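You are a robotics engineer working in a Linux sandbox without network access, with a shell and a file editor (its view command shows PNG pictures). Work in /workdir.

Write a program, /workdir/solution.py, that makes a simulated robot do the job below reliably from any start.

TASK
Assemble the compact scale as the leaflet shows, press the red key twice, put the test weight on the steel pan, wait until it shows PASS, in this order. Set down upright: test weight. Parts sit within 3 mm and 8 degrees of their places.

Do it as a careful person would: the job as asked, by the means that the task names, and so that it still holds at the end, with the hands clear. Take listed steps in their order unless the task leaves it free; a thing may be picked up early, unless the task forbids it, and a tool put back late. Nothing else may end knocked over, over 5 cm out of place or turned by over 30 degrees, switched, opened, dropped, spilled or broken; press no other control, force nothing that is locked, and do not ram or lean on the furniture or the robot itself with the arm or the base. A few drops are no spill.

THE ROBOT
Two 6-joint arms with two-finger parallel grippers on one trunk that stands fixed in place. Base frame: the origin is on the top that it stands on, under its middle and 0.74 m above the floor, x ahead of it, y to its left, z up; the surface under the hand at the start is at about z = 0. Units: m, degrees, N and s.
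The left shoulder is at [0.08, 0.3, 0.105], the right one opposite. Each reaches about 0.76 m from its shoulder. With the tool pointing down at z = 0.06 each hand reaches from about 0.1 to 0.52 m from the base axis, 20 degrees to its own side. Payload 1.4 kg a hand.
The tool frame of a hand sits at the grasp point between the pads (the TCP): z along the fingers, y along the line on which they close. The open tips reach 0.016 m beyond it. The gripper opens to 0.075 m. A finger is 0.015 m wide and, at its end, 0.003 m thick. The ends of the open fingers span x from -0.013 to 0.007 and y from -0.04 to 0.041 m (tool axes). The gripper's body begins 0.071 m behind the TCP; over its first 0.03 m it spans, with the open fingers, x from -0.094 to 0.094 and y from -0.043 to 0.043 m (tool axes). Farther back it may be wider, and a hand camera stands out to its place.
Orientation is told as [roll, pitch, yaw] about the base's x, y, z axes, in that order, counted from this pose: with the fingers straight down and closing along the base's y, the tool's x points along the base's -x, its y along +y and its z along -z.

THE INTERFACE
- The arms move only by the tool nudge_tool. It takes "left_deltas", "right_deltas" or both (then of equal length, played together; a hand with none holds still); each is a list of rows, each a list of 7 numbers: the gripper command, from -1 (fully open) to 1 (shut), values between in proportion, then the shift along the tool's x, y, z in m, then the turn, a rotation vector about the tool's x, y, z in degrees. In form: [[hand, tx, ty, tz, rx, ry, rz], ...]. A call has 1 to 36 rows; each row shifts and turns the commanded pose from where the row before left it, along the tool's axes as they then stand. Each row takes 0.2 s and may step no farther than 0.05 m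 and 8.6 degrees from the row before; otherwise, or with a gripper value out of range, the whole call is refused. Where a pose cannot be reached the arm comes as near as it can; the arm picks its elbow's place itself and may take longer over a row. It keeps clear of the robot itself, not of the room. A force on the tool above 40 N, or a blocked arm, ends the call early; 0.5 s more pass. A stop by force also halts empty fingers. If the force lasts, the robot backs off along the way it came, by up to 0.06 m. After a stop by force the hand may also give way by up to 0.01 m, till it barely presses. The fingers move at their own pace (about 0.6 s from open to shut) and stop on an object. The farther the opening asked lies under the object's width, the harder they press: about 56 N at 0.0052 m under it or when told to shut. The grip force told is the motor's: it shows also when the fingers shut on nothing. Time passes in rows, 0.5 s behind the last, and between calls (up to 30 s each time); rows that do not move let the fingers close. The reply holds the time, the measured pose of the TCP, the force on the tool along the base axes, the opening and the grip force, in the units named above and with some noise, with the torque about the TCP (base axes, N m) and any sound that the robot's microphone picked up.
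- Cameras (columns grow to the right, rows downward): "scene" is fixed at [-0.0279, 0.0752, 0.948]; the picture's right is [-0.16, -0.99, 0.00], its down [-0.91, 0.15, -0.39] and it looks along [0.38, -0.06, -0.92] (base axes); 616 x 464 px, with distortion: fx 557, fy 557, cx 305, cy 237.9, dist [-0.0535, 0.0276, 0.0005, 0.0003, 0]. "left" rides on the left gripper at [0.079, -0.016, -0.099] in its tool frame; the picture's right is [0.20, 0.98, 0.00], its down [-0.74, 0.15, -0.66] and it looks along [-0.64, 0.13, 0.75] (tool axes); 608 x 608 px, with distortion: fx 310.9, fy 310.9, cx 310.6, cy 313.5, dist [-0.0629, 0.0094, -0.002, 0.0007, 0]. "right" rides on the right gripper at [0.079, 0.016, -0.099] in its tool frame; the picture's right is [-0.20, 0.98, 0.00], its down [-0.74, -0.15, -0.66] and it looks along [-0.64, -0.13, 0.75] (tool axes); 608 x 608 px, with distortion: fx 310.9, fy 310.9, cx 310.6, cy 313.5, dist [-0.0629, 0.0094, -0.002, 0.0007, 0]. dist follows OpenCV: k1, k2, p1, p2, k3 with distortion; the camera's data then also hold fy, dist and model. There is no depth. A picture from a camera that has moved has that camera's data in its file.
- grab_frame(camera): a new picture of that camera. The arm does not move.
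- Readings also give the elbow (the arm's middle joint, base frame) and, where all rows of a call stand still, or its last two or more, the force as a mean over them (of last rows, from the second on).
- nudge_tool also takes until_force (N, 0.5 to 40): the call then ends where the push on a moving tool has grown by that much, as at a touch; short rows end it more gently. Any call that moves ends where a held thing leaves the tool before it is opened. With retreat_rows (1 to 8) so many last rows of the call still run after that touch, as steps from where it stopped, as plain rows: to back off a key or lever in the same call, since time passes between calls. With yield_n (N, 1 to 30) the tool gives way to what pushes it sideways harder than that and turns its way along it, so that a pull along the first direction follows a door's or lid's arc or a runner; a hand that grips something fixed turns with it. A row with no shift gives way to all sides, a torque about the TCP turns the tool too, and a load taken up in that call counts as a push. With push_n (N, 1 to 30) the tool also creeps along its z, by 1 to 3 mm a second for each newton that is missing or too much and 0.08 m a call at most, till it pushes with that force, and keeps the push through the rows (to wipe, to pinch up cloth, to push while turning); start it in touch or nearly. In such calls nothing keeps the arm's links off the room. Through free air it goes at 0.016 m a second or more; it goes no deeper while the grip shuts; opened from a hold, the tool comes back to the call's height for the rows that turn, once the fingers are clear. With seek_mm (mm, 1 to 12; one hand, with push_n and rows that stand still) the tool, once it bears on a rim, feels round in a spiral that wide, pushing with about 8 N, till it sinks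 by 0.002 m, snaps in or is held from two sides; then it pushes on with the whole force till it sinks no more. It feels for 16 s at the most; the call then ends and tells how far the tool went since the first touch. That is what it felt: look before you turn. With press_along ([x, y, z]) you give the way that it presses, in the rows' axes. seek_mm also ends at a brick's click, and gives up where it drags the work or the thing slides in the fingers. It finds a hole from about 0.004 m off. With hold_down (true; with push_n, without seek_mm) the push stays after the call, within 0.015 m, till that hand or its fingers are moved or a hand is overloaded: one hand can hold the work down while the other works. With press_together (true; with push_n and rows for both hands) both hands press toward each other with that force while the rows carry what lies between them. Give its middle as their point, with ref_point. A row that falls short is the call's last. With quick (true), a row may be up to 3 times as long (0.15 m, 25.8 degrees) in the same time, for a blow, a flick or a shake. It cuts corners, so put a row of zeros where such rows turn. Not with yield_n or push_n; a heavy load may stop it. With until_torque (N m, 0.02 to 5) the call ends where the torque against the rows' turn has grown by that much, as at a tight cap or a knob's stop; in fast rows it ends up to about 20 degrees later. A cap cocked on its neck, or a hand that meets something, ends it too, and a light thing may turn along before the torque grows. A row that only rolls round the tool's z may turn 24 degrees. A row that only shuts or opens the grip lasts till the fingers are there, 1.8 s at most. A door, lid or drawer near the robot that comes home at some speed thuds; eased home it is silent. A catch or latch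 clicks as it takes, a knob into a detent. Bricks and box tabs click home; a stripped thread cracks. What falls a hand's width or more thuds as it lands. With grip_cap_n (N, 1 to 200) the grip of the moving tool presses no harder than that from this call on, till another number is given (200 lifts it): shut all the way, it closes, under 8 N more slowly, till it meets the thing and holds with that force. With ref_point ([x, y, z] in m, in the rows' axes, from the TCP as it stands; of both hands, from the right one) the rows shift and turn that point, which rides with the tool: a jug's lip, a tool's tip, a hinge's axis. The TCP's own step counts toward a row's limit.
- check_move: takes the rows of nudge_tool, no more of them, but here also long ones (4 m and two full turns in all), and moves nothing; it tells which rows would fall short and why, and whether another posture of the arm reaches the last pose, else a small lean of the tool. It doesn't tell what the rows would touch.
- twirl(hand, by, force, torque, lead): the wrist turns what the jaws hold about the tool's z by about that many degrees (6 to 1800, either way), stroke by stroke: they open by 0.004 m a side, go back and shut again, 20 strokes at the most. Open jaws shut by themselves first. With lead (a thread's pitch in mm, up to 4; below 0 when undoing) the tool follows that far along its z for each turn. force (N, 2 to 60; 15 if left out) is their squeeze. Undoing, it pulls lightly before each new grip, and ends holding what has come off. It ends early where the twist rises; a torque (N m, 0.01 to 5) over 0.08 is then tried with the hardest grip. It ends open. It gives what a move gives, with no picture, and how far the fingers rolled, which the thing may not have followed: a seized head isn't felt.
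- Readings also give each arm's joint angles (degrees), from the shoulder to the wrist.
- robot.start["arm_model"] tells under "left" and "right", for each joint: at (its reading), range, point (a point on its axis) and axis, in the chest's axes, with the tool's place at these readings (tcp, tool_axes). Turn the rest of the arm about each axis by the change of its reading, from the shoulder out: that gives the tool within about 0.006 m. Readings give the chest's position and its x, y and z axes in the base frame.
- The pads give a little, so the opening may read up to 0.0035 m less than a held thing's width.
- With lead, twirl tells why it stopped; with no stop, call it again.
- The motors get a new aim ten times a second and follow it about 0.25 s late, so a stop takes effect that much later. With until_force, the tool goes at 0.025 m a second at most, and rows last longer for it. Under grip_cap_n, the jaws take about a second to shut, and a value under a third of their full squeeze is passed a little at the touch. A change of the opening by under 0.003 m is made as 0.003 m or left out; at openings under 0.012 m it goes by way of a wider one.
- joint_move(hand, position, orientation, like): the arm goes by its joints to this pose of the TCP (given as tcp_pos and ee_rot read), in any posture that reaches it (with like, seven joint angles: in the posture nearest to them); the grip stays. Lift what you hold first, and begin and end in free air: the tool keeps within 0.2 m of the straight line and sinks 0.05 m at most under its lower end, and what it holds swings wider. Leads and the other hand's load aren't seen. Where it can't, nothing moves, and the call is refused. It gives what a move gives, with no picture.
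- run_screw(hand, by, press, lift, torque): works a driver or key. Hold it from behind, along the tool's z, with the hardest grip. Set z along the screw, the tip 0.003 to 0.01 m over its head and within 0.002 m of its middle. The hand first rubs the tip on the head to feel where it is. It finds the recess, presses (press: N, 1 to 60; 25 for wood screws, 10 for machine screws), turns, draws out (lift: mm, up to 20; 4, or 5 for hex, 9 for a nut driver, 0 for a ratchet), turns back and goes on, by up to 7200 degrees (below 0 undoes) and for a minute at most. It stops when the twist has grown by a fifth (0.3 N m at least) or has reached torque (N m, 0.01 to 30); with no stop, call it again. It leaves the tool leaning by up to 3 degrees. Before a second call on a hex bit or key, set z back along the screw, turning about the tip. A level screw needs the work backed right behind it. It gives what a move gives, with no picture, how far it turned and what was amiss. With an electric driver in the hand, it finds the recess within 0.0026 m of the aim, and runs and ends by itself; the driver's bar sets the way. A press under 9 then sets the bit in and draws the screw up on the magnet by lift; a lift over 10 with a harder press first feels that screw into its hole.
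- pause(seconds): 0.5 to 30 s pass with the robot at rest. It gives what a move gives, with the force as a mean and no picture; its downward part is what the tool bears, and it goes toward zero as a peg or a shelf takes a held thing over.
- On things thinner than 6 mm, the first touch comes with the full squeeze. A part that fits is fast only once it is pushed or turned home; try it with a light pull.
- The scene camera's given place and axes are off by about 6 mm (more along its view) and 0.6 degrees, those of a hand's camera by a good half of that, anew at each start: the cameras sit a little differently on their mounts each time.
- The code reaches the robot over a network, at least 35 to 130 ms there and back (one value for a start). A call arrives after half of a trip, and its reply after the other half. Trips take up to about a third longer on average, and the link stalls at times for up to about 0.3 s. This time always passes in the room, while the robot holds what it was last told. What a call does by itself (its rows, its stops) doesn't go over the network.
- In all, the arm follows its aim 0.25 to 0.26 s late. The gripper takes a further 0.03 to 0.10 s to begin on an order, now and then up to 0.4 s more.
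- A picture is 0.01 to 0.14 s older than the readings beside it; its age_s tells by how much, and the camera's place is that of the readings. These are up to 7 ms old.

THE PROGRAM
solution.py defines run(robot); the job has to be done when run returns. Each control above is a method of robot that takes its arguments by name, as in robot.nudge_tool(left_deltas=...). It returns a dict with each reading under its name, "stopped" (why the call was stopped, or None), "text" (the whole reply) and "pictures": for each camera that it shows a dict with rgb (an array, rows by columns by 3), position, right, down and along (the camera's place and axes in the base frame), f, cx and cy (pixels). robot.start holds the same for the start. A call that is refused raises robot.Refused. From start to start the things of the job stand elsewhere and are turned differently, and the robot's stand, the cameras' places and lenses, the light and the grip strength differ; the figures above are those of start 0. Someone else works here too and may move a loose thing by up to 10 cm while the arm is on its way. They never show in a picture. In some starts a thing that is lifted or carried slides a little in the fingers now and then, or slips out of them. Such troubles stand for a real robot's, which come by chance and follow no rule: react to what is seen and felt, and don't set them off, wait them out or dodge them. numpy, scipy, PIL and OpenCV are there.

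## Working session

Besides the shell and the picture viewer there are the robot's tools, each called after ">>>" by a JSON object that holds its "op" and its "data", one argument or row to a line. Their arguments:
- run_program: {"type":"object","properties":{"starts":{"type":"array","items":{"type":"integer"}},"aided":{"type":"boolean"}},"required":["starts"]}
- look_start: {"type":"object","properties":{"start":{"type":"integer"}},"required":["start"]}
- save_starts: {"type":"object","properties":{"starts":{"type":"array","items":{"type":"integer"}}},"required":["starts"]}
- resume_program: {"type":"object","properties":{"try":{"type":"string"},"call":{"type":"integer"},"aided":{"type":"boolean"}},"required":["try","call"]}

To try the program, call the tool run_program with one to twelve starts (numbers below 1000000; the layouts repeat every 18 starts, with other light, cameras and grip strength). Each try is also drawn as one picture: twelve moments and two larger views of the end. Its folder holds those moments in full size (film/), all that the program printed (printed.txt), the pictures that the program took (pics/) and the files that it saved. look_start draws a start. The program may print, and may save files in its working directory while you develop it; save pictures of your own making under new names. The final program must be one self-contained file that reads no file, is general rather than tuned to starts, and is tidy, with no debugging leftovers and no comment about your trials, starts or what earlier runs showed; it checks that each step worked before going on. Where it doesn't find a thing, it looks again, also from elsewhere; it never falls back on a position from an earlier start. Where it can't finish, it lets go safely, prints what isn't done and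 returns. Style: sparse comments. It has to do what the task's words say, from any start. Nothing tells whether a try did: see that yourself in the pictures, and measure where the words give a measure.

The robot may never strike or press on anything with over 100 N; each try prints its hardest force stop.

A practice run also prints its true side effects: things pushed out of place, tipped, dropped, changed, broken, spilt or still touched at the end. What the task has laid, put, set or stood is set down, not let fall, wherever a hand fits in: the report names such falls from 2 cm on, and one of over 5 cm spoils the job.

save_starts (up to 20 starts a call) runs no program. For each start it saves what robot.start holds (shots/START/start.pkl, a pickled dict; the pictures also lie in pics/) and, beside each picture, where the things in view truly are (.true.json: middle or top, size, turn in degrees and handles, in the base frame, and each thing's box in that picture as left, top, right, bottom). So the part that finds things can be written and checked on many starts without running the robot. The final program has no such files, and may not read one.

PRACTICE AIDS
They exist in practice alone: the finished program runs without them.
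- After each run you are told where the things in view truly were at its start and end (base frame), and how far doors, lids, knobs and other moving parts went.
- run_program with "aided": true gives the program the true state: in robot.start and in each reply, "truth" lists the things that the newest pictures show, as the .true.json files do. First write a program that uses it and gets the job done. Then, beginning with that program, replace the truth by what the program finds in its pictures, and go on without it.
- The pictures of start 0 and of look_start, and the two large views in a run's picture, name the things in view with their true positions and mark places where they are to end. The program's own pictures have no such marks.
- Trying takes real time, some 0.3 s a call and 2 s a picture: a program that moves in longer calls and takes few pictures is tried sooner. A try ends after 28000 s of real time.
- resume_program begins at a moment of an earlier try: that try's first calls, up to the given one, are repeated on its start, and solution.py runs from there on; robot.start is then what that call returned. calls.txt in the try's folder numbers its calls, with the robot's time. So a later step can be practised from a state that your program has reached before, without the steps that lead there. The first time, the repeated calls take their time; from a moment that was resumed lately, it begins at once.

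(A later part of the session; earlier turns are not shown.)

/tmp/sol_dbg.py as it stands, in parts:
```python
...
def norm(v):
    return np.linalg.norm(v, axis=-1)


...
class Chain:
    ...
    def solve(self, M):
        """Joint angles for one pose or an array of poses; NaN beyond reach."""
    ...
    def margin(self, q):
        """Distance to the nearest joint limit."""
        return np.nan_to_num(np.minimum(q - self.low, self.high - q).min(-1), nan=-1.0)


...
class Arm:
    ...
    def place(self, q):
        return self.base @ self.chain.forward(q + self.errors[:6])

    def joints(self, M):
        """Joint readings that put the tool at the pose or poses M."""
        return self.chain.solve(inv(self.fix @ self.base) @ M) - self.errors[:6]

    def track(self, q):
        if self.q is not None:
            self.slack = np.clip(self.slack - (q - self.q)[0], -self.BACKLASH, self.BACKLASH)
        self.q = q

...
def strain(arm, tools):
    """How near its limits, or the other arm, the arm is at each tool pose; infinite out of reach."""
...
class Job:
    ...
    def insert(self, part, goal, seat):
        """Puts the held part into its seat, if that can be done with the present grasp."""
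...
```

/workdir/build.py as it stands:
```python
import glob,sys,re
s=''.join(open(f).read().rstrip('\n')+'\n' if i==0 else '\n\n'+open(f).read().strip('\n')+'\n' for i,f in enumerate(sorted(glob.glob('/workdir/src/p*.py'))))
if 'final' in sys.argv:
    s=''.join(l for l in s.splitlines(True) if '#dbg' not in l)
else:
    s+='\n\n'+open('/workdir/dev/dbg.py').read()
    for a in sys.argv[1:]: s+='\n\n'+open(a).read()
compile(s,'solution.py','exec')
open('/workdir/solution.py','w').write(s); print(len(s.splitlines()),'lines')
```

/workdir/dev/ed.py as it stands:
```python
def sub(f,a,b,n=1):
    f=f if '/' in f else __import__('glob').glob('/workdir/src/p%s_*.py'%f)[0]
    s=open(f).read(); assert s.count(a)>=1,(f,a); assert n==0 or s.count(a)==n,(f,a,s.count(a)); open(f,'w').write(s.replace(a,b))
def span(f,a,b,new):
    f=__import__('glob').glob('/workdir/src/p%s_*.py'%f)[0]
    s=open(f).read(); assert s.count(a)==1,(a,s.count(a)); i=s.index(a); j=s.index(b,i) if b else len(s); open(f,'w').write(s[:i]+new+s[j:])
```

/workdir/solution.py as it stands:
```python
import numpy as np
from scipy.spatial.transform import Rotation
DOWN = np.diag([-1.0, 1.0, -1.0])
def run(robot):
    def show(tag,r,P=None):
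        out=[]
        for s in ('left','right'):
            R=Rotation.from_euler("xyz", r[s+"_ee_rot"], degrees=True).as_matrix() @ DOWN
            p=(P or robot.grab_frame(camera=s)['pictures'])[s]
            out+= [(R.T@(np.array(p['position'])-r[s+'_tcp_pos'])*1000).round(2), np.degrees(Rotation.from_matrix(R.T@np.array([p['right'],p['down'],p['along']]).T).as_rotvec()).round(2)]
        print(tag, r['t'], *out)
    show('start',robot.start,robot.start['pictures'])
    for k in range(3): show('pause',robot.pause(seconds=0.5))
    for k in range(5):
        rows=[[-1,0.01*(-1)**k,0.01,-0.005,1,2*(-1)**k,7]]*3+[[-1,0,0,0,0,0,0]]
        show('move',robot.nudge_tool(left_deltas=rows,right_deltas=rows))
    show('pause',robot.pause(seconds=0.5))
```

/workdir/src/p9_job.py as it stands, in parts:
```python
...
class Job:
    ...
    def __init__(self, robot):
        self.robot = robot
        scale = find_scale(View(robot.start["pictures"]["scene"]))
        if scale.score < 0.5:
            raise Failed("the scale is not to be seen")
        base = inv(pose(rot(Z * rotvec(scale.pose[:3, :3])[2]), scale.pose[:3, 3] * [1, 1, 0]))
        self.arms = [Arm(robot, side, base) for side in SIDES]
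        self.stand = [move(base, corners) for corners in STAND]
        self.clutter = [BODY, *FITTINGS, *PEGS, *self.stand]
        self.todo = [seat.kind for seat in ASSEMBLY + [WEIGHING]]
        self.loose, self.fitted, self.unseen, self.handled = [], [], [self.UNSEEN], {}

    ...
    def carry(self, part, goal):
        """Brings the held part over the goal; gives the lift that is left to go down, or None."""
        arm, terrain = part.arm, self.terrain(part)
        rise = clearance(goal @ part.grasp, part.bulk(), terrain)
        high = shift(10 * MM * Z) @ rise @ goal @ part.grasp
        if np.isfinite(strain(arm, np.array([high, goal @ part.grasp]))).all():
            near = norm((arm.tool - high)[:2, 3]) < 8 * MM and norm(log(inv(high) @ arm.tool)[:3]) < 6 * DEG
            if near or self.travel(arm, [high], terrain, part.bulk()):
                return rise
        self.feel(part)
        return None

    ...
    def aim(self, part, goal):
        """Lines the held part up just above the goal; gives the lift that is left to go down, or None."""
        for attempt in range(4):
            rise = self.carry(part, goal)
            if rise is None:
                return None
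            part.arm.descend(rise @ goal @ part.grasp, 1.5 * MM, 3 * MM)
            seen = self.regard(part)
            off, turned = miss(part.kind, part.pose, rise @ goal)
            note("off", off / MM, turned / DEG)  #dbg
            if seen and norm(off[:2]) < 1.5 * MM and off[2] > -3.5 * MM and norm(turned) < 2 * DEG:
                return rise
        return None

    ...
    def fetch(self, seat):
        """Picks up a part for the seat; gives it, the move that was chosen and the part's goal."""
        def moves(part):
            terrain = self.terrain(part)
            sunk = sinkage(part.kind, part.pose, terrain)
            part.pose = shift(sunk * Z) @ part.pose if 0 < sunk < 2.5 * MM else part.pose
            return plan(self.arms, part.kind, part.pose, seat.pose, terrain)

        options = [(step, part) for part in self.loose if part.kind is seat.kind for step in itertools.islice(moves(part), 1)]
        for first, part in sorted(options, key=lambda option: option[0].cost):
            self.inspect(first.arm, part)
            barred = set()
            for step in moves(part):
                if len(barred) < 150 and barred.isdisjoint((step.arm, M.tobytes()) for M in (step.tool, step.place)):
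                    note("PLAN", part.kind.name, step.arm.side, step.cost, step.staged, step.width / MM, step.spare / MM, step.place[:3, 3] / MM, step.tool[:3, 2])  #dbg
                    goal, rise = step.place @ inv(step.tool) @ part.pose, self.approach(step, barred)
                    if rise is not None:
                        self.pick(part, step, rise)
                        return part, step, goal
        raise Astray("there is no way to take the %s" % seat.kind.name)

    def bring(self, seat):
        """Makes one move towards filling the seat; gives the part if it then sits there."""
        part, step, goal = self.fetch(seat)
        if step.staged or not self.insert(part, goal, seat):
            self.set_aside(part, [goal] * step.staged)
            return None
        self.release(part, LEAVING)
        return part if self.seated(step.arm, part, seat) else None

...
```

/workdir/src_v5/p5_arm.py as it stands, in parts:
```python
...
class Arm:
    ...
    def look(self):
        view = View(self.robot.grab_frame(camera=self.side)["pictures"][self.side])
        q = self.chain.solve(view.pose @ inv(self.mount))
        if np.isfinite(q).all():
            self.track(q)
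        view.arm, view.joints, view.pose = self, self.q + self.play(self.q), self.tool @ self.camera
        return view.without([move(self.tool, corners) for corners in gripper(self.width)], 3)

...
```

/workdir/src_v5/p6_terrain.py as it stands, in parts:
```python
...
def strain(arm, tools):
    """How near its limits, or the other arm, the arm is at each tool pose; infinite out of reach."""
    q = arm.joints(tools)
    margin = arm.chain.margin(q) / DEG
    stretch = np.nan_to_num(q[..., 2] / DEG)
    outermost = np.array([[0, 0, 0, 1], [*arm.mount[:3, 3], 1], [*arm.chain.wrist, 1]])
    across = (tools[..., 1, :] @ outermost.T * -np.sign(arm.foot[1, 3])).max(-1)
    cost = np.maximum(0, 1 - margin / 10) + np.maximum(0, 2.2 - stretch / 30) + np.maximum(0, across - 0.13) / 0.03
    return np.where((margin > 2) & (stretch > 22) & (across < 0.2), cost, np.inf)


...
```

>>> {"op": "run_program", "data": {
  "starts": [53,8],
  "aided": true
}}

```text
start 53: the program ran to its end; ended at 11 s after 27 calls; force stops 0; side effects: none; picture: runs/037_start53/film.png
truly, at the start (base frame, m): dust seal middle [0.285, 0.252, 0.014], turned -4.0 degrees; steel pan middle [0.413, -0.123, 0.014], turned -90.0 degrees; pan guard middle [0.395, -0.231, 0.018], turned -163.0 degrees; penlight battery middle [0.307, 0.199, 0.016], turned -174.0 degrees; penlight battery middle [0.236, 0.163, 0.016], turned 4.0 degrees; battery cover middle [0.429, 0.12, 0.018], turned -177.0 degrees; bubble level middle [0.239, -0.089, 0.017], turned 13.0 degrees; pan support middle [0.32, -0.115, 0.016], turned 157.0 degrees; red key middle [0.305, -0.032, 0.031], slid to -0.0 (shut 0.0, open 0.002); test weight middle [0.252, 0.102, 0.042], turned 130.0 degrees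; steel pan top [0.413, -0.123, 0.019], turned -90.0 degrees; compact scale middle [0.368, 0.002, 0.03], turned -90.0 degrees; grey key middle [0.282, -0.032, 0.031], slid to -0.0 (shut 0.0, open 0.002); scale job board middle [0.368, 0.002, 0.012], turned -90.0 degrees; leaflet middle [0.634, 0.006, 0.133], turned -90.0 degrees
truly, at the end (base frame, m): dust seal middle [0.285, 0.252, 0.014], turned -4.0 degrees; steel pan middle [0.413, -0.123, 0.014], turned -90.0 degrees; pan guard middle [0.395, -0.231, 0.018], turned -163.0 degrees; penlight battery middle [0.307, 0.199, 0.016], turned -174.0 degrees; penlight battery middle [0.236, 0.163, 0.016], turned 4.0 degrees; battery cover middle [0.429, 0.12, 0.018], turned -177.0 degrees; bubble level middle [0.239, -0.089, 0.017], turned 13.0 degrees; pan support middle [0.32, -0.115, 0.016], turned 157.0 degrees; red key middle [0.305, -0.032, 0.031], slid to -0.0 (shut 0.0, open 0.002); test weight middle [0.252, 0.102, 0.042], turned 130.0 degrees; steel pan top [0.413, -0.123, 0.019], turned -90.0 degrees; compact scale middle [0.368, 0.002, 0.03], turned -90.0 degrees; grey key middle [0.282, -0.032, 0.031], slid to -0.0 (shut 0.0, open 0.002); scale job board middle [0.368, 0.002, 0.012], turned -90.0 degrees; leaflet middle [0.634, 0.006, 0.133], turned -90.0 degrees; duster middle [0.618, 0.702, 0.021], its own corners [[0.557, 0.675, 0.001], [0.523, 0.751, 0.004], [0.632, 0.651, 0.042], [0.673, 0.618, 0.001]], 21% lying open
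truly, parts that move: red key slides from 0 (shut) to 2 (open) mm: -0 at the start, -0 to -0 on the way, -0 at the end; grey key slides from 0 (shut) to 2 (open) mm: -0 at the start, -0 to -0 on the way, -0 at the end
start 0.0 [ 78.66 -16.22 -99.95] [-34.39 -28.03  74.7 ] [ 78.85  17.26 -99.82] [-29.51 -36.27  96.87]
pause 1.1 [  78.49  -16.22 -100.09] [-34.31 -27.97  74.76] [ 78.85  17.26 -99.82] [-29.53 -36.26  96.84]
pause 2.3 [  78.49  -16.22 -100.09] [-34.31 -27.97  74.76] [ 78.85  17.26 -99.82] [-29.53 -36.26  96.84]
pause 3.6 [  78.49  -16.22 -100.09] [-34.31 -27.97  74.76] [ 78.85  17.26 -99.82] [-29.53 -36.26  96.84]
move 4.9 [ 78.62 -16.25 -99.74] [-34.38 -27.98  74.76] [ 79.14  16.85 -99.48] [-29.49 -36.53  96.78]
move 6.1 [ 78.84 -15.98 -99.92] [-34.44 -27.99  74.7 ] [ 79.03  17.31 -99.95] [-29.48 -36.1   96.94]
move 7.4 [ 78.86 -16.32 -99.82] [-34.36 -27.88  74.76] [  79.1    17.18 -100.08] [-29.44 -36.19  96.87]
move 8.3 [ 78.7  -16.22 -99.68] [-34.36 -27.93  74.72] [ 79.55  17.16 -99.8 ] [-29.46 -36.25  96.73]
move 9.5 [ 78.86 -16.41 -99.49] [-34.34 -27.98  74.8 ] [ 79.6   17.28 -99.85] [-29.55 -36.25  96.94]
pause 10.7 [ 78.86 -16.41 -99.49] [-34.33 -27.98  74.79] [ 79.4   17.17 -99.84] [-29.51 -36.24  96.94]

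start 8: the program ran to its end; ended at 10 s after 27 calls; force stops 0; side effects: none; picture: runs/037_start8/film.png
truly, at the start (base frame, m): dust seal middle [0.18, 0.014, 0.012], turned 70.0 degrees; steel pan middle [0.363, -0.123, 0.014], turned -90.0 degrees; pan guard middle [0.37, -0.25, 0.018], turned 164.0 degrees; penlight battery middle [0.175, 0.308, 0.007], turned 34.0 degrees; penlight battery middle [0.227, 0.184, 0.016], turned -122.0 degrees; battery cover middle [0.351, 0.116, 0.018], turned 101.0 degrees; bubble level middle [0.294, 0.198, 0.017], turned 150.0 degrees; pan support middle [0.253, -0.123, 0.019], turned -90.0 degrees; red key middle [0.255, -0.032, 0.031], slid to -0.0 (shut 0.0, open 0.002); test weight middle [0.211, -0.193, 0.042], turned -23.0 degrees; steel pan top [0.363, -0.123, 0.019], turned -90.0 degrees; compact scale middle [0.318, 0.002, 0.03], turned -90.0 degrees; leaflet middle [0.578, 0.053, 0.133], turned -89.0 degrees; scale job board middle [0.318, 0.002, 0.012], turned -90.0 degrees; grey key middle [0.232, -0.032, 0.031], slid to -0.0 (shut 0.0, open 0.002); duster middle [0.568, 0.702, 0.021], its own corners [[0.507, 0.675, 0.001], [0.473, 0.751, 0.004], [0.582, 0.651, 0.042], [0.623, 0.618, 0.001]], 21% lying open
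truly, at the end (base frame, m): dust seal middle [0.18, 0.014, 0.012], turned 70.0 degrees; steel pan middle [0.363, -0.123, 0.014], turned -90.0 degrees; pan guard middle [0.37, -0.25, 0.018], turned 164.0 degrees; penlight battery middle [0.175, 0.308, 0.007], turned 34.0 degrees; penlight battery middle [0.227, 0.184, 0.016], turned -122.0 degrees; battery cover middle [0.351, 0.116, 0.018], turned 101.0 degrees; bubble level middle [0.294, 0.198, 0.017], turned 150.0 degrees; pan support middle [0.253, -0.123, 0.019], turned -90.0 degrees; red key middle [0.255, -0.032, 0.031], slid to -0.0 (shut 0.0, open 0.002); test weight middle [0.211, -0.193, 0.042], turned -23.0 degrees; steel pan top [0.363, -0.123, 0.019], turned -90.0 degrees; compact scale middle [0.318, 0.002, 0.03], turned -90.0 degrees; scale job board middle [0.318, 0.002, 0.012], turned -90.0 degrees; grey key middle [0.232, -0.032, 0.031], slid to -0.0 (shut 0.0, open 0.002); leaflet middle [0.578, 0.053, 0.133], turned -89.0 degrees; duster middle [0.568, 0.702, 0.021], its own corners [[0.507, 0.675, 0.001], [0.473, 0.751, 0.004], [0.582, 0.651, 0.042], [0.623, 0.618, 0.001]], 21% lying open
truly, parts that move: red key slides from 0 (shut) to 2 (open) mm: -0 at the start, -0 to -0 on the way, -0 at the end; grey key slides from 0 (shut) to 2 (open) mm: -0 at the start, -0 to -0 on the way, -0 at the end
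start 0.0 [ 76.99 -15.71 -97.46] [-34.28 -27.95  74.66] [ 80.66  15.62 -98.73] [-29.51 -36.24  96.78]
pause 1.1 [ 76.99 -15.61 -97.46] [-34.26 -27.97  74.69] [ 80.64  15.75 -98.63] [-29.53 -36.26  96.85]
pause 2.2 [ 76.99 -15.61 -97.46] [-34.26 -27.97  74.69] [ 80.64  15.75 -98.63] [-29.53 -36.26  96.85]
pause 3.4 [ 76.99 -15.61 -97.46] [-34.26 -27.97  74.69] [ 80.64  15.75 -98.63] [-29.53 -36.26  96.85]
move 4.7 [ 76.81 -16.01 -97.22] [-34.3  -27.99  74.71] [ 80.59  15.65 -98.57] [-29.48 -36.24  96.86]
move 5.8 [ 77.03 -16.24 -97.25] [-34.33 -28.04  74.65] [ 80.64  15.68 -98.76] [-29.49 -36.27  96.86]
move 6.6 [ 77.39 -15.48 -97.16] [-34.26 -28.    74.63] [ 80.21  15.62 -98.72] [-29.43 -36.3   96.8 ]
move 7.5 [ 77.15 -16.   -97.3 ] [-34.39 -28.02  74.69] [ 80.32  15.82 -98.65] [-29.48 -36.33  96.66]
move 8.4 [ 77.06 -15.86 -97.36] [-34.25 -27.99  74.7 ] [ 80.32  15.32 -98.45] [-29.5  -36.35  96.76]
pause 9.6 [ 77.06 -15.86 -97.36] [-34.25 -27.99  74.69] [ 80.43  15.49 -98.46] [-29.46 -36.36  96.74]
```

```bash
cd /workdir/dev && python3 - <<'E'
from ed import *
sub('5','''        q = self.chain.solve(view.pose @ inv(self.mount))
        if np.isfinite(q).all():
            self.track(q)
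''','')
sub('6','cost = np.maximum(0, 1 - margin / 10) + np.maximum','cost = np.maximum(0, 1 - margin / 10) + (margin < 4) + np.maximum')
sub('9','if np.isfinite(strain(arm, np.array([high, goal @ part.grasp]))).all():','if arm.chain.margin(arm.joints(np.array([high, goal @ part.grasp]))).min() > 0.7 * DEG:')
sub('9','self.loose, self.fitted, self.unseen, self.handled = [], [], [self.UNSEEN], {}','self.loose, self.fitted, self.unseen, self.handled, self.barred = [], [], [self.UNSEEN], {}, set()')
sub('9','            barred = set()\n','            barred = set(self.barred)\n')
sub('9','''        if step.staged or not self.insert(part, goal, seat):
''','''        if step.staged or not self.insert(part, goal, seat):
            self.barred.add((step.arm, step.place.tobytes()))
''')
sub('9','if seen and norm(off[:2]) < 1.5 * MM and off[2]','if seen and norm(off[:2]) < (2.2 if part.kind.weight else 1.5) * MM and off[2]')
E
cd .. && python3 build.py; grep -n "mount" src/*.py
```

```text
1840 lines
src/p5_arm.py:13:    # Doubt about the joint offsets, the camera's mount and the arm's foot.
src/p5_arm.py:29:        self.mount = inv(self.chain.forward(self.q)) @ View(start["pictures"][side]).pose
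src/p5_arm.py:37:        return self.mount @ exp(self.errors[6:12])
src/p6_terrain.py:51:    outermost = np.array([[0, 0, 0, 1], [*arm.mount[:3, 3], 1], [*arm.chain.wrist, 1]])
```

>>> {"op": "run_program", "data": {
  "starts": [51,53,48,8,54,55,56,57,58,59,60,61],
  "aided": true
}}

```text
start 51: the program ran to its end; ended at 619 s after 422 calls; force stops 0; side effects: none; picture: runs/038_start51/film.png
truly, at the start (base frame, m): dust seal middle [0.238, 0.201, 0.014], turned -127.0 degrees; steel pan middle [0.389, -0.15, 0.014], turned 87.0 degrees; pan guard middle [0.415, -0.318, 0.016], turned -88.0 degrees; penlight battery middle [0.234, -0.046, 0.016], turned 69.0 degrees; penlight battery middle [0.236, 0.077, 0.016], turned 162.0 degrees; battery cover middle [0.445, 0.143, 0.018], turned -22.0 degrees; bubble level middle [0.361, 0.069, 0.017], turned -163.0 degrees; pan support middle [0.221, -0.263, 0.009], turned 179.0 degrees; red key middle [0.305, -0.082, 0.031], slid to -0.0 (shut 0.0, open 0.002); test weight middle [0.321, -0.222, 0.042], turned -50.0 degrees; steel pan top [0.389, -0.15, 0.019], turned 87.0 degrees; compact scale middle [0.368, -0.048, 0.03], turned -90.0 degrees; grey key middle [0.282, -0.082, 0.031], slid to -0.0 (shut 0.0, open 0.002); scale job board middle [0.368, -0.048, 0.012], turned -90.0 degrees; leaflet middle [0.618, -0.087, 0.133], turned -90.0 degrees; duster middle [0.618, 0.652, 0.021], its own corners [[0.557, 0.625, 0.001], [0.523, 0.701, 0.004], [0.632, 0.601, 0.042], [0.673, 0.568, 0.001]], 21% lying open
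truly, at the end (base frame, m): dust seal middle [0.365, -0.047, 0.034], turned 80.0 degrees; steel pan middle [0.364, -0.047, 0.05], turned 90.0 degrees; pan guard middle [0.364, -0.048, 0.038], turned -90.0 degrees; battery cover middle [0.437, -0.047, 0.038], turned -89.0 degrees; bubble level middle [0.347, -0.089, 0.032], turned 119.0 degrees; red key middle [0.306, -0.081, 0.031], slid to -0.0 (shut 0.0, open 0.002); test weight middle [0.364, -0.047, 0.088], turned -125.0 degrees; steel pan top [0.364, -0.047, 0.055], turned 90.0 degrees; compact scale middle [0.369, -0.047, 0.03], turned -90.0 degrees; grey key middle [0.283, -0.081, 0.031], slid to -0.0 (shut 0.0, open 0.002); scale job board middle [0.368, -0.048, 0.012], turned -90.0 degrees; leaflet middle [0.618, -0.087, 0.133], turned -90.0 degrees; duster middle [0.618, 0.652, 0.021], its own corners [[0.557, 0.625, 0.001], [0.523, 0.701, 0.004], [0.632, 0.601, 0.042], [0.673, 0.568, 0.001]], 21% lying open
truly, parts that move: red key slides from 0 (shut) to 2 (open) mm: -0 at the start, -0 to 1.5 on the way, -0 at the end; grey key slides from 0 (shut) to 2 (open) mm: -0 at the start, -0 to -0 on the way, -0 at the end
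The scale is assembled and shows PASS.
calls 422 views 113 t 619.3 real 1147

start 53: the program ran to its end; ended at 1142 s after 713 calls; force stops 0; side effects: none; picture: runs/038_start53/film.png
truly, at the start (base frame, m): dust seal middle [0.285, 0.252, 0.014], turned -4.0 degrees; steel pan middle [0.413, -0.123, 0.014], turned -90.0 degrees; pan guard middle [0.395, -0.231, 0.018], turned -163.0 degrees; penlight battery middle [0.307, 0.199, 0.016], turned -174.0 degrees; penlight battery middle [0.236, 0.163, 0.016], turned 4.0 degrees; battery cover middle [0.429, 0.12, 0.018], turned -177.0 degrees; bubble level middle [0.239, -0.089, 0.017], turned 13.0 degrees; pan support middle [0.32, -0.115, 0.016], turned 157.0 degrees; red key middle [0.305, -0.032, 0.031], slid to -0.0 (shut 0.0, open 0.002); test weight middle [0.252, 0.102, 0.042], turned 130.0 degrees; steel pan top [0.413, -0.123, 0.019], turned -90.0 degrees; compact scale middle [0.368, 0.002, 0.03], turned -90.0 degrees; grey key middle [0.282, -0.032, 0.031], slid to -0.0 (shut 0.0, open 0.002); scale job board middle [0.368, 0.002, 0.012], turned -90.0 degrees; leaflet middle [0.634, 0.006, 0.133], turned -90.0 degrees
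truly, at the end (base frame, m): steel pan middle [0.366, -0.001, 0.05], turned -90.0 degrees; pan guard middle [0.366, -0.001, 0.038], turned 90.0 degrees; battery cover middle [0.438, 0.0, 0.038], turned 90.0 degrees; bubble level middle [0.348, -0.042, 0.032], turned -47.0 degrees; red key middle [0.307, -0.034, 0.031], slid to -0.0 (shut 0.0, open 0.002); test weight middle [0.364, 0.0, 0.088], turned -127.0 degrees; compact scale middle [0.37, 0.0, 0.03], turned -90.0 degrees; grey key middle [0.284, -0.034, 0.031], slid to -0.0 (shut 0.0, open 0.002); scale job board middle [0.369, 0.001, 0.012], turned -90.0 degrees; leaflet middle [0.634, 0.006, 0.133], turned -90.0 degrees
truly, parts that move: red key slides from 0 (shut) to 2 (open) mm: -0 at the start, -0 to 1.5 on the way, -0 at the end; grey key slides from 0 (shut) to 2 (open) mm: -0 at the start, -0 to -0 on the way, -0 at the end
Looking again: the pan support is not where it was.
Looking again: the test weight is not where it was.
The scale is assembled and shows PASS.
calls 713 views 185 t 1141.7 real 1922

start 48: the program ran to its end; ended at 712 s after 493 calls; force stops 0; side effects: none; picture: runs/038_start48/film.png
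truly, at the start (base frame, m): dust seal middle [0.18, 0.233, 0.013], turned -91.0 degrees; steel pan middle [0.406, -0.139, 0.014], turned 151.0 degrees; pan guard middle [0.415, -0.259, 0.017], turned 120.0 degrees; penlight battery middle [0.175, 0.015, 0.014], turned 160.0 degrees; penlight battery middle [0.185, 0.091, 0.016], turned -159.0 degrees; battery cover middle [0.422, 0.124, 0.018], turned -4.0 degrees; bubble level middle [0.279, 0.179, 0.017], turned 178.0 degrees; pan support middle [0.186, -0.106, 0.016], turned -59.0 degrees; red key middle [0.255, -0.032, 0.031], slid to -0.0 (shut 0.0, open 0.002); test weight middle [0.281, -0.186, 0.042], turned 34.0 degrees; steel pan top [0.406, -0.139, 0.019], turned 151.0 degrees; compact scale middle [0.318, 0.002, 0.03], turned -90.0 degrees; leaflet middle [0.573, 0.04, 0.133], turned -91.0 degrees; scale job board middle [0.318, 0.002, 0.012], turned -90.0 degrees; grey key middle [0.232, -0.032, 0.031], slid to -0.0 (shut 0.0, open 0.002); duster middle [0.568, 0.702, 0.021], its own corners [[0.507, 0.675, 0.001], [0.473, 0.751, 0.004], [0.582, 0.651, 0.042], [0.623, 0.618, 0.001]], 21% lying open
truly, at the end (base frame, m): steel pan middle [0.314, 0.002, 0.05], turned 90.0 degrees; pan guard middle [0.314, 0.001, 0.038], turned 90.0 degrees; battery cover middle [0.386, 0.002, 0.038], turned -90.0 degrees; bubble level middle [0.296, -0.04, 0.032], turned 119.0 degrees; red key middle [0.255, -0.032, 0.031], slid to -0.0 (shut 0.0, open 0.002); test weight middle [0.315, 0.0, 0.088], turned -99.0 degrees; steel pan top [0.314, 0.002, 0.055], turned 90.0 degrees; compact scale middle [0.318, 0.002, 0.03], turned -90.0 degrees; leaflet middle [0.573, 0.04, 0.133], turned -91.0 degrees; scale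 job board middle [0.318, 0.002, 0.012], turned -90.0 degrees; grey key middle [0.232, -0.032, 0.031], slid to -0.0 (shut 0.0, open 0.002); duster middle [0.568, 0.702, 0.021], its own corners [[0.507, 0.675, 0.001], [0.473, 0.751, 0.004], [0.582, 0.651, 0.042], [0.623, 0.618, 0.001]], 21% lying open
truly, parts that move: red key slides from 0 (shut) to 2 (open) mm: -0 at the start, -0 to 1.5 on the way, -0 at the end; grey key slides from 0 (shut) to 2 (open) mm: -0 at the start, -0 to -0 on the way, -0 at the end
The scale is assembled and shows PASS.
calls 493 views 125 t 711.5 real 1250

start 8: the program ran to its end; ended at 549 s after 407 calls; force stops 0; side effects: none; picture: runs/038_start8/film.png
truly, at the start (base frame, m): dust seal middle [0.18, 0.014, 0.012], turned 70.0 degrees; steel pan middle [0.363, -0.123, 0.014], turned -90.0 degrees; pan guard middle [0.37, -0.25, 0.018], turned 164.0 degrees; penlight battery middle [0.175, 0.308, 0.007], turned 34.0 degrees; penlight battery middle [0.227, 0.184, 0.016], turned -122.0 degrees; battery cover middle [0.351, 0.116, 0.018], turned 101.0 degrees; bubble level middle [0.294, 0.198, 0.017], turned 150.0 degrees; pan support middle [0.253, -0.123, 0.019], turned -90.0 degrees; red key middle [0.255, -0.032, 0.031], slid to -0.0 (shut 0.0, open 0.002); test weight middle [0.211, -0.193, 0.042], turned -23.0 degrees; steel pan top [0.363, -0.123, 0.019], turned -90.0 degrees; compact scale middle [0.318, 0.002, 0.03], turned -90.0 degrees; leaflet middle [0.578, 0.053, 0.133], turned -89.0 degrees; scale job board middle [0.318, 0.002, 0.012], turned -90.0 degrees; grey key middle [0.232, -0.032, 0.031], slid to -0.0 (shut 0.0, open 0.002); duster middle [0.568, 0.702, 0.021],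 its own corners [[0.507, 0.675, 0.001], [0.473, 0.751, 0.004], [0.582, 0.651, 0.042], [0.623, 0.618, 0.001]], 21% lying open
truly, at the end (base frame, m): steel pan middle [0.314, 0.003, 0.05], turned -90.0 degrees; pan guard middle [0.314, 0.002, 0.038], turned 90.0 degrees; battery cover middle [0.386, 0.003, 0.038], turned 90.0 degrees; bubble level middle [0.296, -0.04, 0.032], turned 162.0 degrees; red key middle [0.255, -0.032, 0.031], slid to -0.0 (shut 0.0, open 0.002); test weight middle [0.314, 0.002, 0.088], turned 141.0 degrees; steel pan top [0.314, 0.003, 0.055], turned -90.0 degrees; compact scale middle [0.318, 0.002, 0.03], turned -90.0 degrees; leaflet middle [0.578, 0.053, 0.133], turned -89.0 degrees; scale job board middle [0.318, 0.002, 0.012], turned -90.0 degrees; grey key middle [0.232, -0.032, 0.031], slid to -0.0 (shut 0.0, open 0.002)
truly, parts that move: red key slides from 0 (shut) to 2 (open) mm: -0 at the start, -0 to 1.5 on the way, -0 at the end; grey key slides from 0 (shut) to 2 (open) mm: -0 at the start, -0 to -0 on the way, -0 at the end
The scale is assembled and shows PASS.
calls 407 views 105 t 548.8 real 988

start 54: the program ran to its end; ended at 773 s after 525 calls; force stops 0; side effects: none; picture: runs/038_start54/film.png
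truly, at the start (base frame, m): dust seal middle [0.294, 0.112, 0.014], turned -132.0 degrees; steel pan middle [0.475, -0.143, 0.014], turned 24.0 degrees; pan guard middle [0.366, -0.26, 0.018], turned 0.0 degrees; penlight battery middle [0.276, 0.171, 0.016], turned 159.0 degrees; penlight battery middle [0.367, 0.162, 0.016], turned -155.0 degrees; battery cover middle [0.48, 0.168, 0.018], turned 166.0 degrees; bubble level middle [0.241, 0.227, 0.017], turned 112.0 degrees; pan support middle [0.303, -0.123, 0.019], turned -90.0 degrees; red key middle [0.305, -0.032, 0.031], slid to -0.0 (shut 0.0, open 0.002); test weight middle [0.184, -0.187, 0.019], turned -88.0 degrees; steel pan top [0.475, -0.143, 0.019], turned 24.0 degrees; compact scale middle [0.368, 0.002, 0.03], turned -90.0 degrees; grey key middle [0.282, -0.032, 0.031], slid to -0.0 (shut 0.0, open 0.002); scale job board middle [0.368, 0.002, 0.012], turned -90.0 degrees; leaflet middle [0.628, 0.002, 0.133], turned -90.0 degrees
truly, at the end (base frame, m): dust seal middle [0.364, 0.002, 0.034], turned -32.0 degrees; steel pan middle [0.364, 0.002, 0.05], turned -90.0 degrees; pan guard middle [0.364, 0.002, 0.038], turned 90.0 degrees; battery cover middle [0.436, 0.001, 0.038], turned 90.0 degrees; bubble level middle [0.346, -0.04, 0.032], turned -49.0 degrees; pan support middle [0.364, 0.002, 0.046], turned -90.0 degrees; red key middle [0.305, -0.032, 0.031], slid to -0.0 (shut 0.0, open 0.002); test weight middle [0.364, 0.001, 0.088], turned 102.0 degrees; steel pan top [0.364, 0.002, 0.055], turned -90.0 degrees; compact scale middle [0.368, 0.002, 0.03], turned -90.0 degrees; grey key middle [0.282, -0.032, 0.031], slid to -0.0 (shut 0.0, open 0.002); scale job board middle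 [0.368, 0.002, 0.012], turned -90.0 degrees; leaflet middle [0.628, 0.002, 0.133], turned -90.0 degrees
truly, parts that move: red key slides from 0 (shut) to 2 (open) mm: -0 at the start, -0 to 1.5 on the way, -0 at the end; grey key slides from 0 (shut) to 2 (open) mm: -0 at the start, -0 to -0 on the way, -0 at the end
Looking again: the battery is not where it was.
The scale is assembled and shows PASS.
calls 525 views 137 t 773.0 real 1508

start 55: the program ran to its end; ended at 1543 s after 865 calls; force stops 0; side effects: none; picture: runs/038_start55/film.png
truly, at the start (base frame, m): dust seal middle [0.186, 0.159, 0.014], turned 114.0 degrees; steel pan middle [0.363, -0.123, 0.014], turned -90.0 degrees; pan guard middle [0.334, -0.227, 0.018], turned 63.0 degrees; penlight battery middle [0.323, 0.24, 0.016], turned 5.0 degrees; penlight battery middle [0.192, 0.256, 0.016], turned -9.0 degrees; battery cover middle [0.388, 0.117, 0.018], turned -115.0 degrees; bubble level middle [0.256, 0.273, 0.008], turned -180.0 degrees; pan support middle [0.265, -0.101, 0.016], turned 82.0 degrees; red key middle [0.255, -0.032, 0.031], slid to -0.0 (shut 0.0, open 0.002); test weight middle [0.222, -0.233, 0.042], turned -14.0 degrees; steel pan top [0.363, -0.123, 0.019], turned -90.0 degrees; compact scale middle [0.318, 0.002, 0.03], turned -90.0 degrees; scale job board middle [0.318, 0.002, 0.012], turned -90.0 degrees; grey key middle [0.232, -0.032, 0.031], slid to -0.0 (shut 0.0, open 0.002); leaflet middle [0.579, 0.009, 0.133], turned -90.0 degrees; duster middle [0.568, 0.702, 0.021], its own corners [[0.507, 0.675, 0.001], [0.473, 0.751, 0.004], [0.582, 0.651, 0.042], [0.623, 0.618, 0.001]], 21% lying open
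truly, at the end (base frame, m): steel pan middle [0.313, 0.029, 0.05], turned -90.0 degrees; pan guard middle [0.314, 0.03, 0.038], turned 90.0 degrees; battery cover middle [0.386, 0.029, 0.038], turned -90.0 degrees; bubble level middle [0.295, -0.012, 0.032], turned -7.0 degrees; red key middle [0.254, -0.004, 0.031], slid to -0.0 (shut 0.0, open 0.002); test weight middle [0.316, -0.06, 0.038], turned -109.0 degrees; steel pan top [0.313, 0.029, 0.055], turned -90.0 degrees; compact scale middle [0.318, 0.03, 0.03], turned -90.0 degrees; scale job board middle [0.317, 0.029, 0.012], turned -90.0 degrees; leaflet middle [0.579, 0.009, 0.133], turned -90.0 degrees; grey key middle [0.231, -0.004, 0.031], slid to -0.0 (shut 0.0, open 0.002); duster middle [0.568, 0.702, 0.021], its own corners [[0.507, 0.675, 0.001], [0.473, 0.751, 0.004], [0.582, 0.651, 0.042], [0.623, 0.618, 0.001]], 21% lying open
truly, parts that move: red key slides from 0 (shut) to 2 (open) mm: -0 at the start, -0 to 1.5 on the way, -0 at the end; grey key slides from 0 (shut) to 2 (open) mm: -0 at the start, -0 to -0 on the way, -0 at the end
Looking again: the test weight is not in its place.
Looking again: the test weight is not in its place.
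Looking again: there is no way to take the steel pan.
Stopped: the steel pan cannot be found. Not done: put the test weight on the pan; wait for PASS.
calls 865 views 234 t 1542.8 real 2459

start 56: the program ran to its end; ended at 636 s after 450 calls; force stops 0; side effects: none; picture: runs/038_start56/film.png
truly, at the start (base frame, m): dust seal middle [0.358, 0.211, 0.014], turned 103.0 degrees; steel pan middle [0.413, -0.173, 0.014], turned -90.0 degrees; pan guard middle [0.464, -0.296, 0.018], turned -134.0 degrees; penlight battery middle [0.177, -0.016, 0.007], turned 143.0 degrees; penlight battery middle [0.268, 0.26, 0.007], turned 34.0 degrees; battery cover middle [0.392, 0.133, 0.018], turned -165.0 degrees; bubble level middle [0.224, 0.145, 0.008], turned -81.0 degrees; pan support middle [0.247, -0.277, 0.016], turned 144.0 degrees; red key middle [0.305, -0.082, 0.031], slid to -0.0 (shut 0.0, open 0.002); test weight middle [0.335, -0.286, 0.042], turned -171.0 degrees; steel pan top [0.413, -0.173, 0.019], turned -90.0 degrees; compact scale middle [0.368, -0.048, 0.03], turned -90.0 degrees; grey key middle [0.282, -0.082, 0.031], slid to -0.0 (shut 0.0, open 0.002); scale job board middle [0.368, -0.048, 0.012], turned -90.0 degrees; leaflet middle [0.628, -0.048, 0.133], turned -90.0 degrees; duster middle [0.618, 0.652, 0.021], its own corners [[0.557, 0.625, 0.001], [0.523, 0.701, 0.004], [0.632, 0.601, 0.042], [0.673, 0.568, 0.001]], 21% lying open
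truly, at the end (base frame, m): dust seal middle [0.364, -0.048, 0.034], turned 0.0 degrees; steel pan middle [0.364, -0.048, 0.05], turned -90.0 degrees; pan guard middle [0.364, -0.048, 0.038], turned -90.0 degrees; battery cover middle [0.436, -0.048, 0.038], turned 90.0 degrees; bubble level middle [0.346, -0.09, 0.032], turned -22.0 degrees; red key middle [0.305, -0.082, 0.031], slid to -0.0 (shut 0.0, open 0.002); test weight middle [0.364, -0.048, 0.088], turned 87.0 degrees; steel pan top [0.364, -0.048, 0.055], turned -90.0 degrees; compact scale middle [0.368, -0.048, 0.03], turned -90.0 degrees; grey key middle [0.282, -0.082, 0.031], slid to -0.0 (shut 0.0, open 0.002); scale job board middle [0.368, -0.048, 0.012], turned -90.0 degrees; leaflet middle [0.628, -0.048, 0.133], turned -90.0 degrees; duster middle [0.618, 0.652, 0.021], its own corners [[0.557, 0.625, 0.001], [0.523, 0.701, 0.004], [0.632, 0.601, 0.042], [0.673, 0.568, 0.001]], 21% lying open
truly, parts that move: red key slides from 0 (shut) to 2 (open) mm: -0 at the start, -0 to 1.5 on the way, -0 at the end; grey key slides from 0 (shut) to 2 (open) mm: -0 at the start, -0 to -0 on the way, -0 at the end
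Looking again: the pan support is not where it was.
The scale is assembled and shows PASS.
calls 450 views 120 t 635.6 real 1174

start 57: the program ran to its end; ended at 696 s after 483 calls; force stops 0; side effects: none; picture: runs/038_start57/film.png
truly, at the start (base frame, m): dust seal middle [0.218, 0.199, 0.014], turned -97.0 degrees; steel pan middle [0.363, -0.073, 0.014], turned -90.0 degrees; pan guard middle [0.4, -0.21, 0.018], turned -65.0 degrees; penlight battery middle [0.119, 0.13, 0.007], turned -85.0 degrees; penlight battery middle [0.3, 0.308, 0.016], turned -135.0 degrees; battery cover middle [0.433, 0.185, 0.018], turned 15.0 degrees; bubble level middle [0.227, 0.278, 0.017], turned 95.0 degrees; pan support middle [0.193, -0.05, 0.016], turned 95.0 degrees; red key middle [0.255, 0.018, 0.031], slid to -0.0 (shut 0.0, open 0.002); test weight middle [0.189, -0.143, 0.042], turned -116.0 degrees; steel pan top [0.363, -0.073, 0.019], turned -90.0 degrees; compact scale middle [0.318, 0.052, 0.03], turned -90.0 degrees; scale job board middle [0.318, 0.052, 0.012], turned -90.0 degrees; leaflet middle [0.584, 0.043, 0.133], turned -89.0 degrees; grey key middle [0.232, 0.018, 0.031], slid to -0.0 (shut 0.0, open 0.002)
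truly, at the end (base frame, m): dust seal middle [0.218, 0.199, 0.014], turned -97.0 degrees; steel pan middle [0.363, -0.073, 0.014], turned -90.0 degrees; pan guard middle [0.4, -0.21, 0.018], turned -65.0 degrees; penlight battery middle [0.119, 0.208, 0.007], turned -85.0 degrees; penlight battery middle [0.397, 0.052, 0.036], turned -90.0 degrees; battery cover middle [0.433, 0.185, 0.018], turned 15.0 degrees; bubble level middle [0.227, 0.278, 0.017], turned 95.0 degrees; pan support middle [0.193, -0.05, 0.016], turned 95.0 degrees; red key middle [0.255, 0.018, 0.031], slid to -0.0 (shut 0.0, open 0.002); test weight middle [0.189, -0.143, 0.042], turned -116.0 degrees; steel pan top [0.363, -0.073, 0.019], turned -90.0 degrees; compact scale middle [0.318, 0.052, 0.03], turned -90.0 degrees; scale job board middle [0.318, 0.052, 0.012], turned -90.0 degrees; leaflet middle [0.584, 0.043, 0.133], turned -89.0 degrees; grey key middle [0.232, 0.018, 0.031], slid to -0.0 (shut 0.0, open 0.002)
truly, parts that move: red key slides from 0 (shut) to 2 (open) mm: -0 at the start, -0 to -0 on the way, -0 at the end; grey key slides from 0 (shut) to 2 (open) mm: -0 at the start, -0 to -0 on the way, -0 at the end
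Looking again: the battery is not where it was.
Looking again: there is no way to take the battery.
Looking again: there is no way to take the battery.
Looking again: there is no way to take the battery.
Looking again: there is no way to take the battery.
Looking again: there is no way to take the battery.
Looking again: there is no way to take the battery.
Looking again: there is no way to take the battery.
Looking again: there is no way to take the battery.
Looking again: there is no way to take the battery.
Looking again: there is no way to take the battery.
Stopped: the battery does not go into its place. Not done: fit the battery; fit the battery cover; fit the bubble level; fit the dust seal; fit the pan guard; fit the pan support; fit the steel pan; press the red key; press the red key again; put the test weight on the pan; wait for PASS.
calls 483 views 141 t 696.2 real 1335

start 58: the program ran to its end; ended at 819 s after 540 calls; force stops 0; side effects: none; picture: runs/038_start58/film.png
truly, at the start (base frame, m): dust seal middle [0.227, 0.156, 0.011], turned 101.0 degrees; steel pan middle [0.407, -0.107, 0.014], turned -77.0 degrees; pan guard middle [0.446, -0.267, 0.017], turned -32.0 degrees; penlight battery middle [0.244, 0.071, 0.016], turned -92.0 degrees; penlight battery middle [0.321, 0.239, 0.016], turned 128.0 degrees; battery cover middle [0.484, 0.187, 0.018], turned 70.0 degrees; bubble level middle [0.24, 0.212, 0.017], turned -161.0 degrees; pan support middle [0.312, -0.138, 0.016], turned 93.0 degrees; red key middle [0.305, -0.032, 0.031], slid to -0.0 (shut 0.0, open 0.002); test weight middle [0.286, -0.313, 0.019], turned 178.0 degrees; steel pan top [0.407, -0.107, 0.019], turned -77.0 degrees; compact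 scale middle [0.368, 0.002, 0.03], turned -90.0 degrees; grey key middle [0.282, -0.032, 0.031], slid to -0.0 (shut 0.0, open 0.002); scale job board middle [0.368, 0.002, 0.012], turned -90.0 degrees; leaflet middle [0.634, 0.046, 0.133], turned -90.0 degrees
truly, at the end (base frame, m): steel pan middle [0.364, 0.003, 0.05], turned -90.0 degrees; pan guard middle [0.364, 0.002, 0.038], turned -90.0 degrees; battery cover middle [0.436, 0.003, 0.038], turned -90.0 degrees; bubble level middle [0.346, -0.039, 0.031], turned -179.0 degrees; red key middle [0.305, -0.031, 0.031], slid to -0.0 (shut 0.0, open 0.002); test weight middle [0.364, 0.003, 0.088], turned 71.0 degrees; steel pan top [0.364, 0.003, 0.055], turned -90.0 degrees; compact scale middle [0.368, 0.003, 0.03], turned -90.0 degrees; grey key middle [0.282, -0.031, 0.031], slid to -0.0 (shut 0.0, open 0.002); scale job board middle [0.368, 0.002, 0.012], turned -90.0 degrees; leaflet middle [0.634, 0.046, 0.133], turned -90.0 degrees
truly, parts that move: red key slides from 0 (shut) to 2 (open) mm: -0 at the start, -0 to 1.5 on the way, -0 at the end; grey key slides from 0 (shut) to 2 (open) mm: -0 at the start, -0 to -0 on the way, -0 at the end
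Looking again: the battery is not where it was.
The scale is assembled and shows PASS.
calls 540 views 137 t 819.0 real 1455

start 59: the program ran to its end; ended at 776 s after 491 calls; force stops 0; side effects: none; picture: runs/038_start59/film.png
truly, at the start (base frame, m): dust seal middle [0.174, 0.154, 0.01], turned -118.0 degrees; steel pan middle [0.42, -0.124, 0.014], turned 51.0 degrees; pan guard middle [0.424, -0.235, 0.018], turned 162.0 degrees; penlight battery middle [0.246, 0.311, 0.007], turned -48.0 degrees; penlight battery middle [0.251, 0.208, 0.016], turned 55.0 degrees; battery cover middle [0.351, 0.277, 0.015], turned -29.0 degrees; bubble level middle [0.164, -0.082, 0.008], turned -88.0 degrees; pan support middle [0.31, -0.196, 0.016], turned 5.0 degrees; red key middle [0.255, -0.032, 0.031], slid to -0.0 (shut 0.0, open 0.002); test weight middle [0.223, -0.145, 0.042], turned -74.0 degrees; steel pan top [0.42, -0.124, 0.019], turned 51.0 degrees; compact scale middle [0.318, 0.002, 0.03], turned -90.0 degrees; leaflet middle [0.581, 0.071, 0.133], turned -91.0 degrees; scale job board middle [0.318, 0.002, 0.012], turned -90.0 degrees; grey key middle [0.232, -0.032, 0.031], slid to -0.0 (shut 0.0, open 0.002)
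truly, at the end (base frame, m): steel pan middle [0.314, 0.001, 0.05], turned -90.0 degrees; pan guard middle [0.314, 0.001, 0.038], turned -90.0 degrees; battery cover middle [0.386, 0.001, 0.038], turned -90.0 degrees; bubble level middle [0.296, -0.041, 0.032], turned 118.0 degrees; red key middle [0.255, -0.033, 0.031], slid to -0.0 (shut 0.0, open 0.002); test weight middle [0.314, 0.001, 0.088], turned 112.0 degrees; steel pan top [0.314, 0.001, 0.055], turned -90.0 degrees; compact scale middle [0.318, 0.001, 0.03], turned -90.0 degrees; leaflet middle [0.581, 0.071, 0.133], turned -91.0 degrees; scale job board middle [0.318, 0.002, 0.012], turned -90.0 degrees; grey key middle [0.232, -0.033, 0.031], slid to -0.0 (shut 0.0, open 0.002)
truly, parts that move: red key slides from 0 (shut) to 2 (open) mm: -0 at the start, -0 to 1.5 on the way, -0 at the end; grey key slides from 0 (shut) to 2 (open) mm: -0 at the start, -0 to -0 on the way, -0 at the end
Looking again: the bubble level is not where it was.
The scale is assembled and shows PASS.
calls 491 views 127 t 776.1 real 1396

start 60: the program ran to its end; ended at 829 s after 572 calls; force stops 0; side effects: none; picture: runs/038_start60/film.png
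truly, at the start (base frame, m): dust seal middle [0.287, -0.088, 0.014], turned 73.0 degrees; steel pan middle [0.402, -0.116, 0.014], turned -18.0 degrees; pan guard middle [0.389, -0.236, 0.018], turned -16.0 degrees; penlight battery middle [0.172, 0.057, 0.013], turned -6.0 degrees; penlight battery middle [0.25, 0.184, 0.016], turned -166.0 degrees; battery cover middle [0.436, 0.15, 0.018], turned -105.0 degrees; bubble level middle [0.169, 0.097, 0.008], turned -88.0 degrees; pan support middle [0.17, -0.24, 0.009], turned 46.0 degrees; red key middle [0.255, -0.032, 0.031], slid to -0.0 (shut 0.0, open 0.002); test weight middle [0.281, -0.175, 0.042], turned 73.0 degrees; steel pan top [0.402, -0.116, 0.019], turned -18.0 degrees; compact scale middle [0.318, 0.002, 0.03], turned -90.0 degrees; grey key middle [0.232, -0.032, 0.031], slid to -0.0 (shut 0.0, open 0.002); scale job board middle [0.318, 0.002, 0.012], turned -90.0 degrees; leaflet middle [0.578, 0.002, 0.133], turned -90.0 degrees
truly, at the end (base frame, m): steel pan middle [0.314, 0.002, 0.05], turned -90.0 degrees; pan guard middle [0.314, 0.002, 0.038], turned -90.0 degrees; battery cover middle [0.386, 0.002, 0.038], turned -90.0 degrees; bubble level middle [0.296, -0.04, 0.032], turned 64.0 degrees; red key middle [0.255, -0.032, 0.031], slid to -0.0 (shut 0.0, open 0.002); test weight middle [0.314, 0.002, 0.088], turned 64.0 degrees; steel pan top [0.314, 0.002, 0.055], turned -90.0 degrees; compact scale middle [0.318, 0.002, 0.03], turned -90.0 degrees; grey key middle [0.232, -0.032, 0.031], slid to -0.0 (shut 0.0, open 0.002); scale job board middle [0.318, 0.002, 0.012], turned -90.0 degrees; leaflet middle [0.578, 0.002, 0.133], turned -90.0 degrees; duster middle [0.568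, 0.702, 0.021], its own corners [[0.507, 0.675, 0.001], [0.473, 0.751, 0.004], [0.582, 0.651, 0.042], [0.623, 0.618, 0.001]], 21% lying open
truly, parts that move: red key slides from 0 (shut) to 2 (open) mm: -0 at the start, -0 to 1.5 on the way, -0 at the end; grey key slides from 0 (shut) to 2 (open) mm: -0 at the start, -0 to -0 on the way, -0 at the end
Looking again: the battery is not where it was.
The scale is assembled and shows PASS.
calls 572 views 142 t 828.5 real 1627

start 61: the program ran to its end; ended at 716 s after 488 calls; force stops 0; side effects: none; picture: runs/038_start61/film.png
truly, at the start (base frame, m): dust seal middle [0.293, 0.218, 0.011], turned -74.0 degrees; steel pan middle [0.413, -0.173, 0.014], turned -90.0 degrees; pan guard middle [0.462, -0.261, 0.018], turned -143.0 degrees; penlight battery middle [0.32, 0.14, 0.016], turned 127.0 degrees; penlight battery middle [0.287, 0.283, 0.007], turned -39.0 degrees; battery cover middle [0.448, 0.203, 0.018], turned 172.0 degrees; bubble level middle [0.243, 0.087, 0.017], turned -23.0 degrees; pan support middle [0.376, -0.275, 0.016], turned 3.0 degrees; red key middle [0.305, -0.082, 0.031], slid to -0.0 (shut 0.0, open 0.002); test weight middle [0.237, -0.287, 0.042], turned 14.0 degrees; steel pan top [0.413, -0.173, 0.019], turned -90.0 degrees; compact scale middle [0.368, -0.048, 0.03], turned -90.0 degrees; grey key middle [0.282, -0.082, 0.031], slid to -0.0 (shut 0.0, open 0.002); scale job board middle [0.368, -0.048, 0.012], turned -90.0 degrees; leaflet middle [0.628, -0.048, 0.133], turned -90.0 degrees; duster middle [0.618, 0.652, 0.021], its own corners [[0.557, 0.625, 0.001], [0.523, 0.701, 0.004], [0.632, 0.601, 0.042], [0.673, 0.568, 0.001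]], 21% lying open
truly, at the end (base frame, m): dust seal middle [0.364, -0.048, 0.034], turned 100.0 degrees; steel pan middle [0.364, -0.048, 0.05], turned -90.0 degrees; pan guard middle [0.364, -0.048, 0.038], turned -90.0 degrees; battery cover middle [0.436, -0.048, 0.038], turned 89.0 degrees; bubble level middle [0.346, -0.09, 0.032], turned 160.0 degrees; red key middle [0.305, -0.081, 0.031], slid to -0.0 (shut 0.0, open 0.002); test weight middle [0.364, -0.048, 0.088], turned 175.0 degrees; compact scale middle [0.368, -0.048, 0.03], turned -90.0 degrees; grey key middle [0.282, -0.081, 0.031], slid to -0.0 (shut 0.0, open 0.002); scale job board middle [0.368, -0.048, 0.012], turned -90.0 degrees; leaflet middle [0.628, -0.048, 0.133], turned -90.0 degrees
truly, parts that move: red key slides from 0 (shut) to 2 (open) mm: -0 at the start, -0 to 1.5 on the way, -0 at the end; grey key slides from 0 (shut) to 2 (open) mm: -0 at the start, -0 to -0 on the way, -0 at the end
Looking again: the pan support is not under the hand.
The scale is assembled and shows PASS.
calls 488 views 124 t 716.0 real 1250
```

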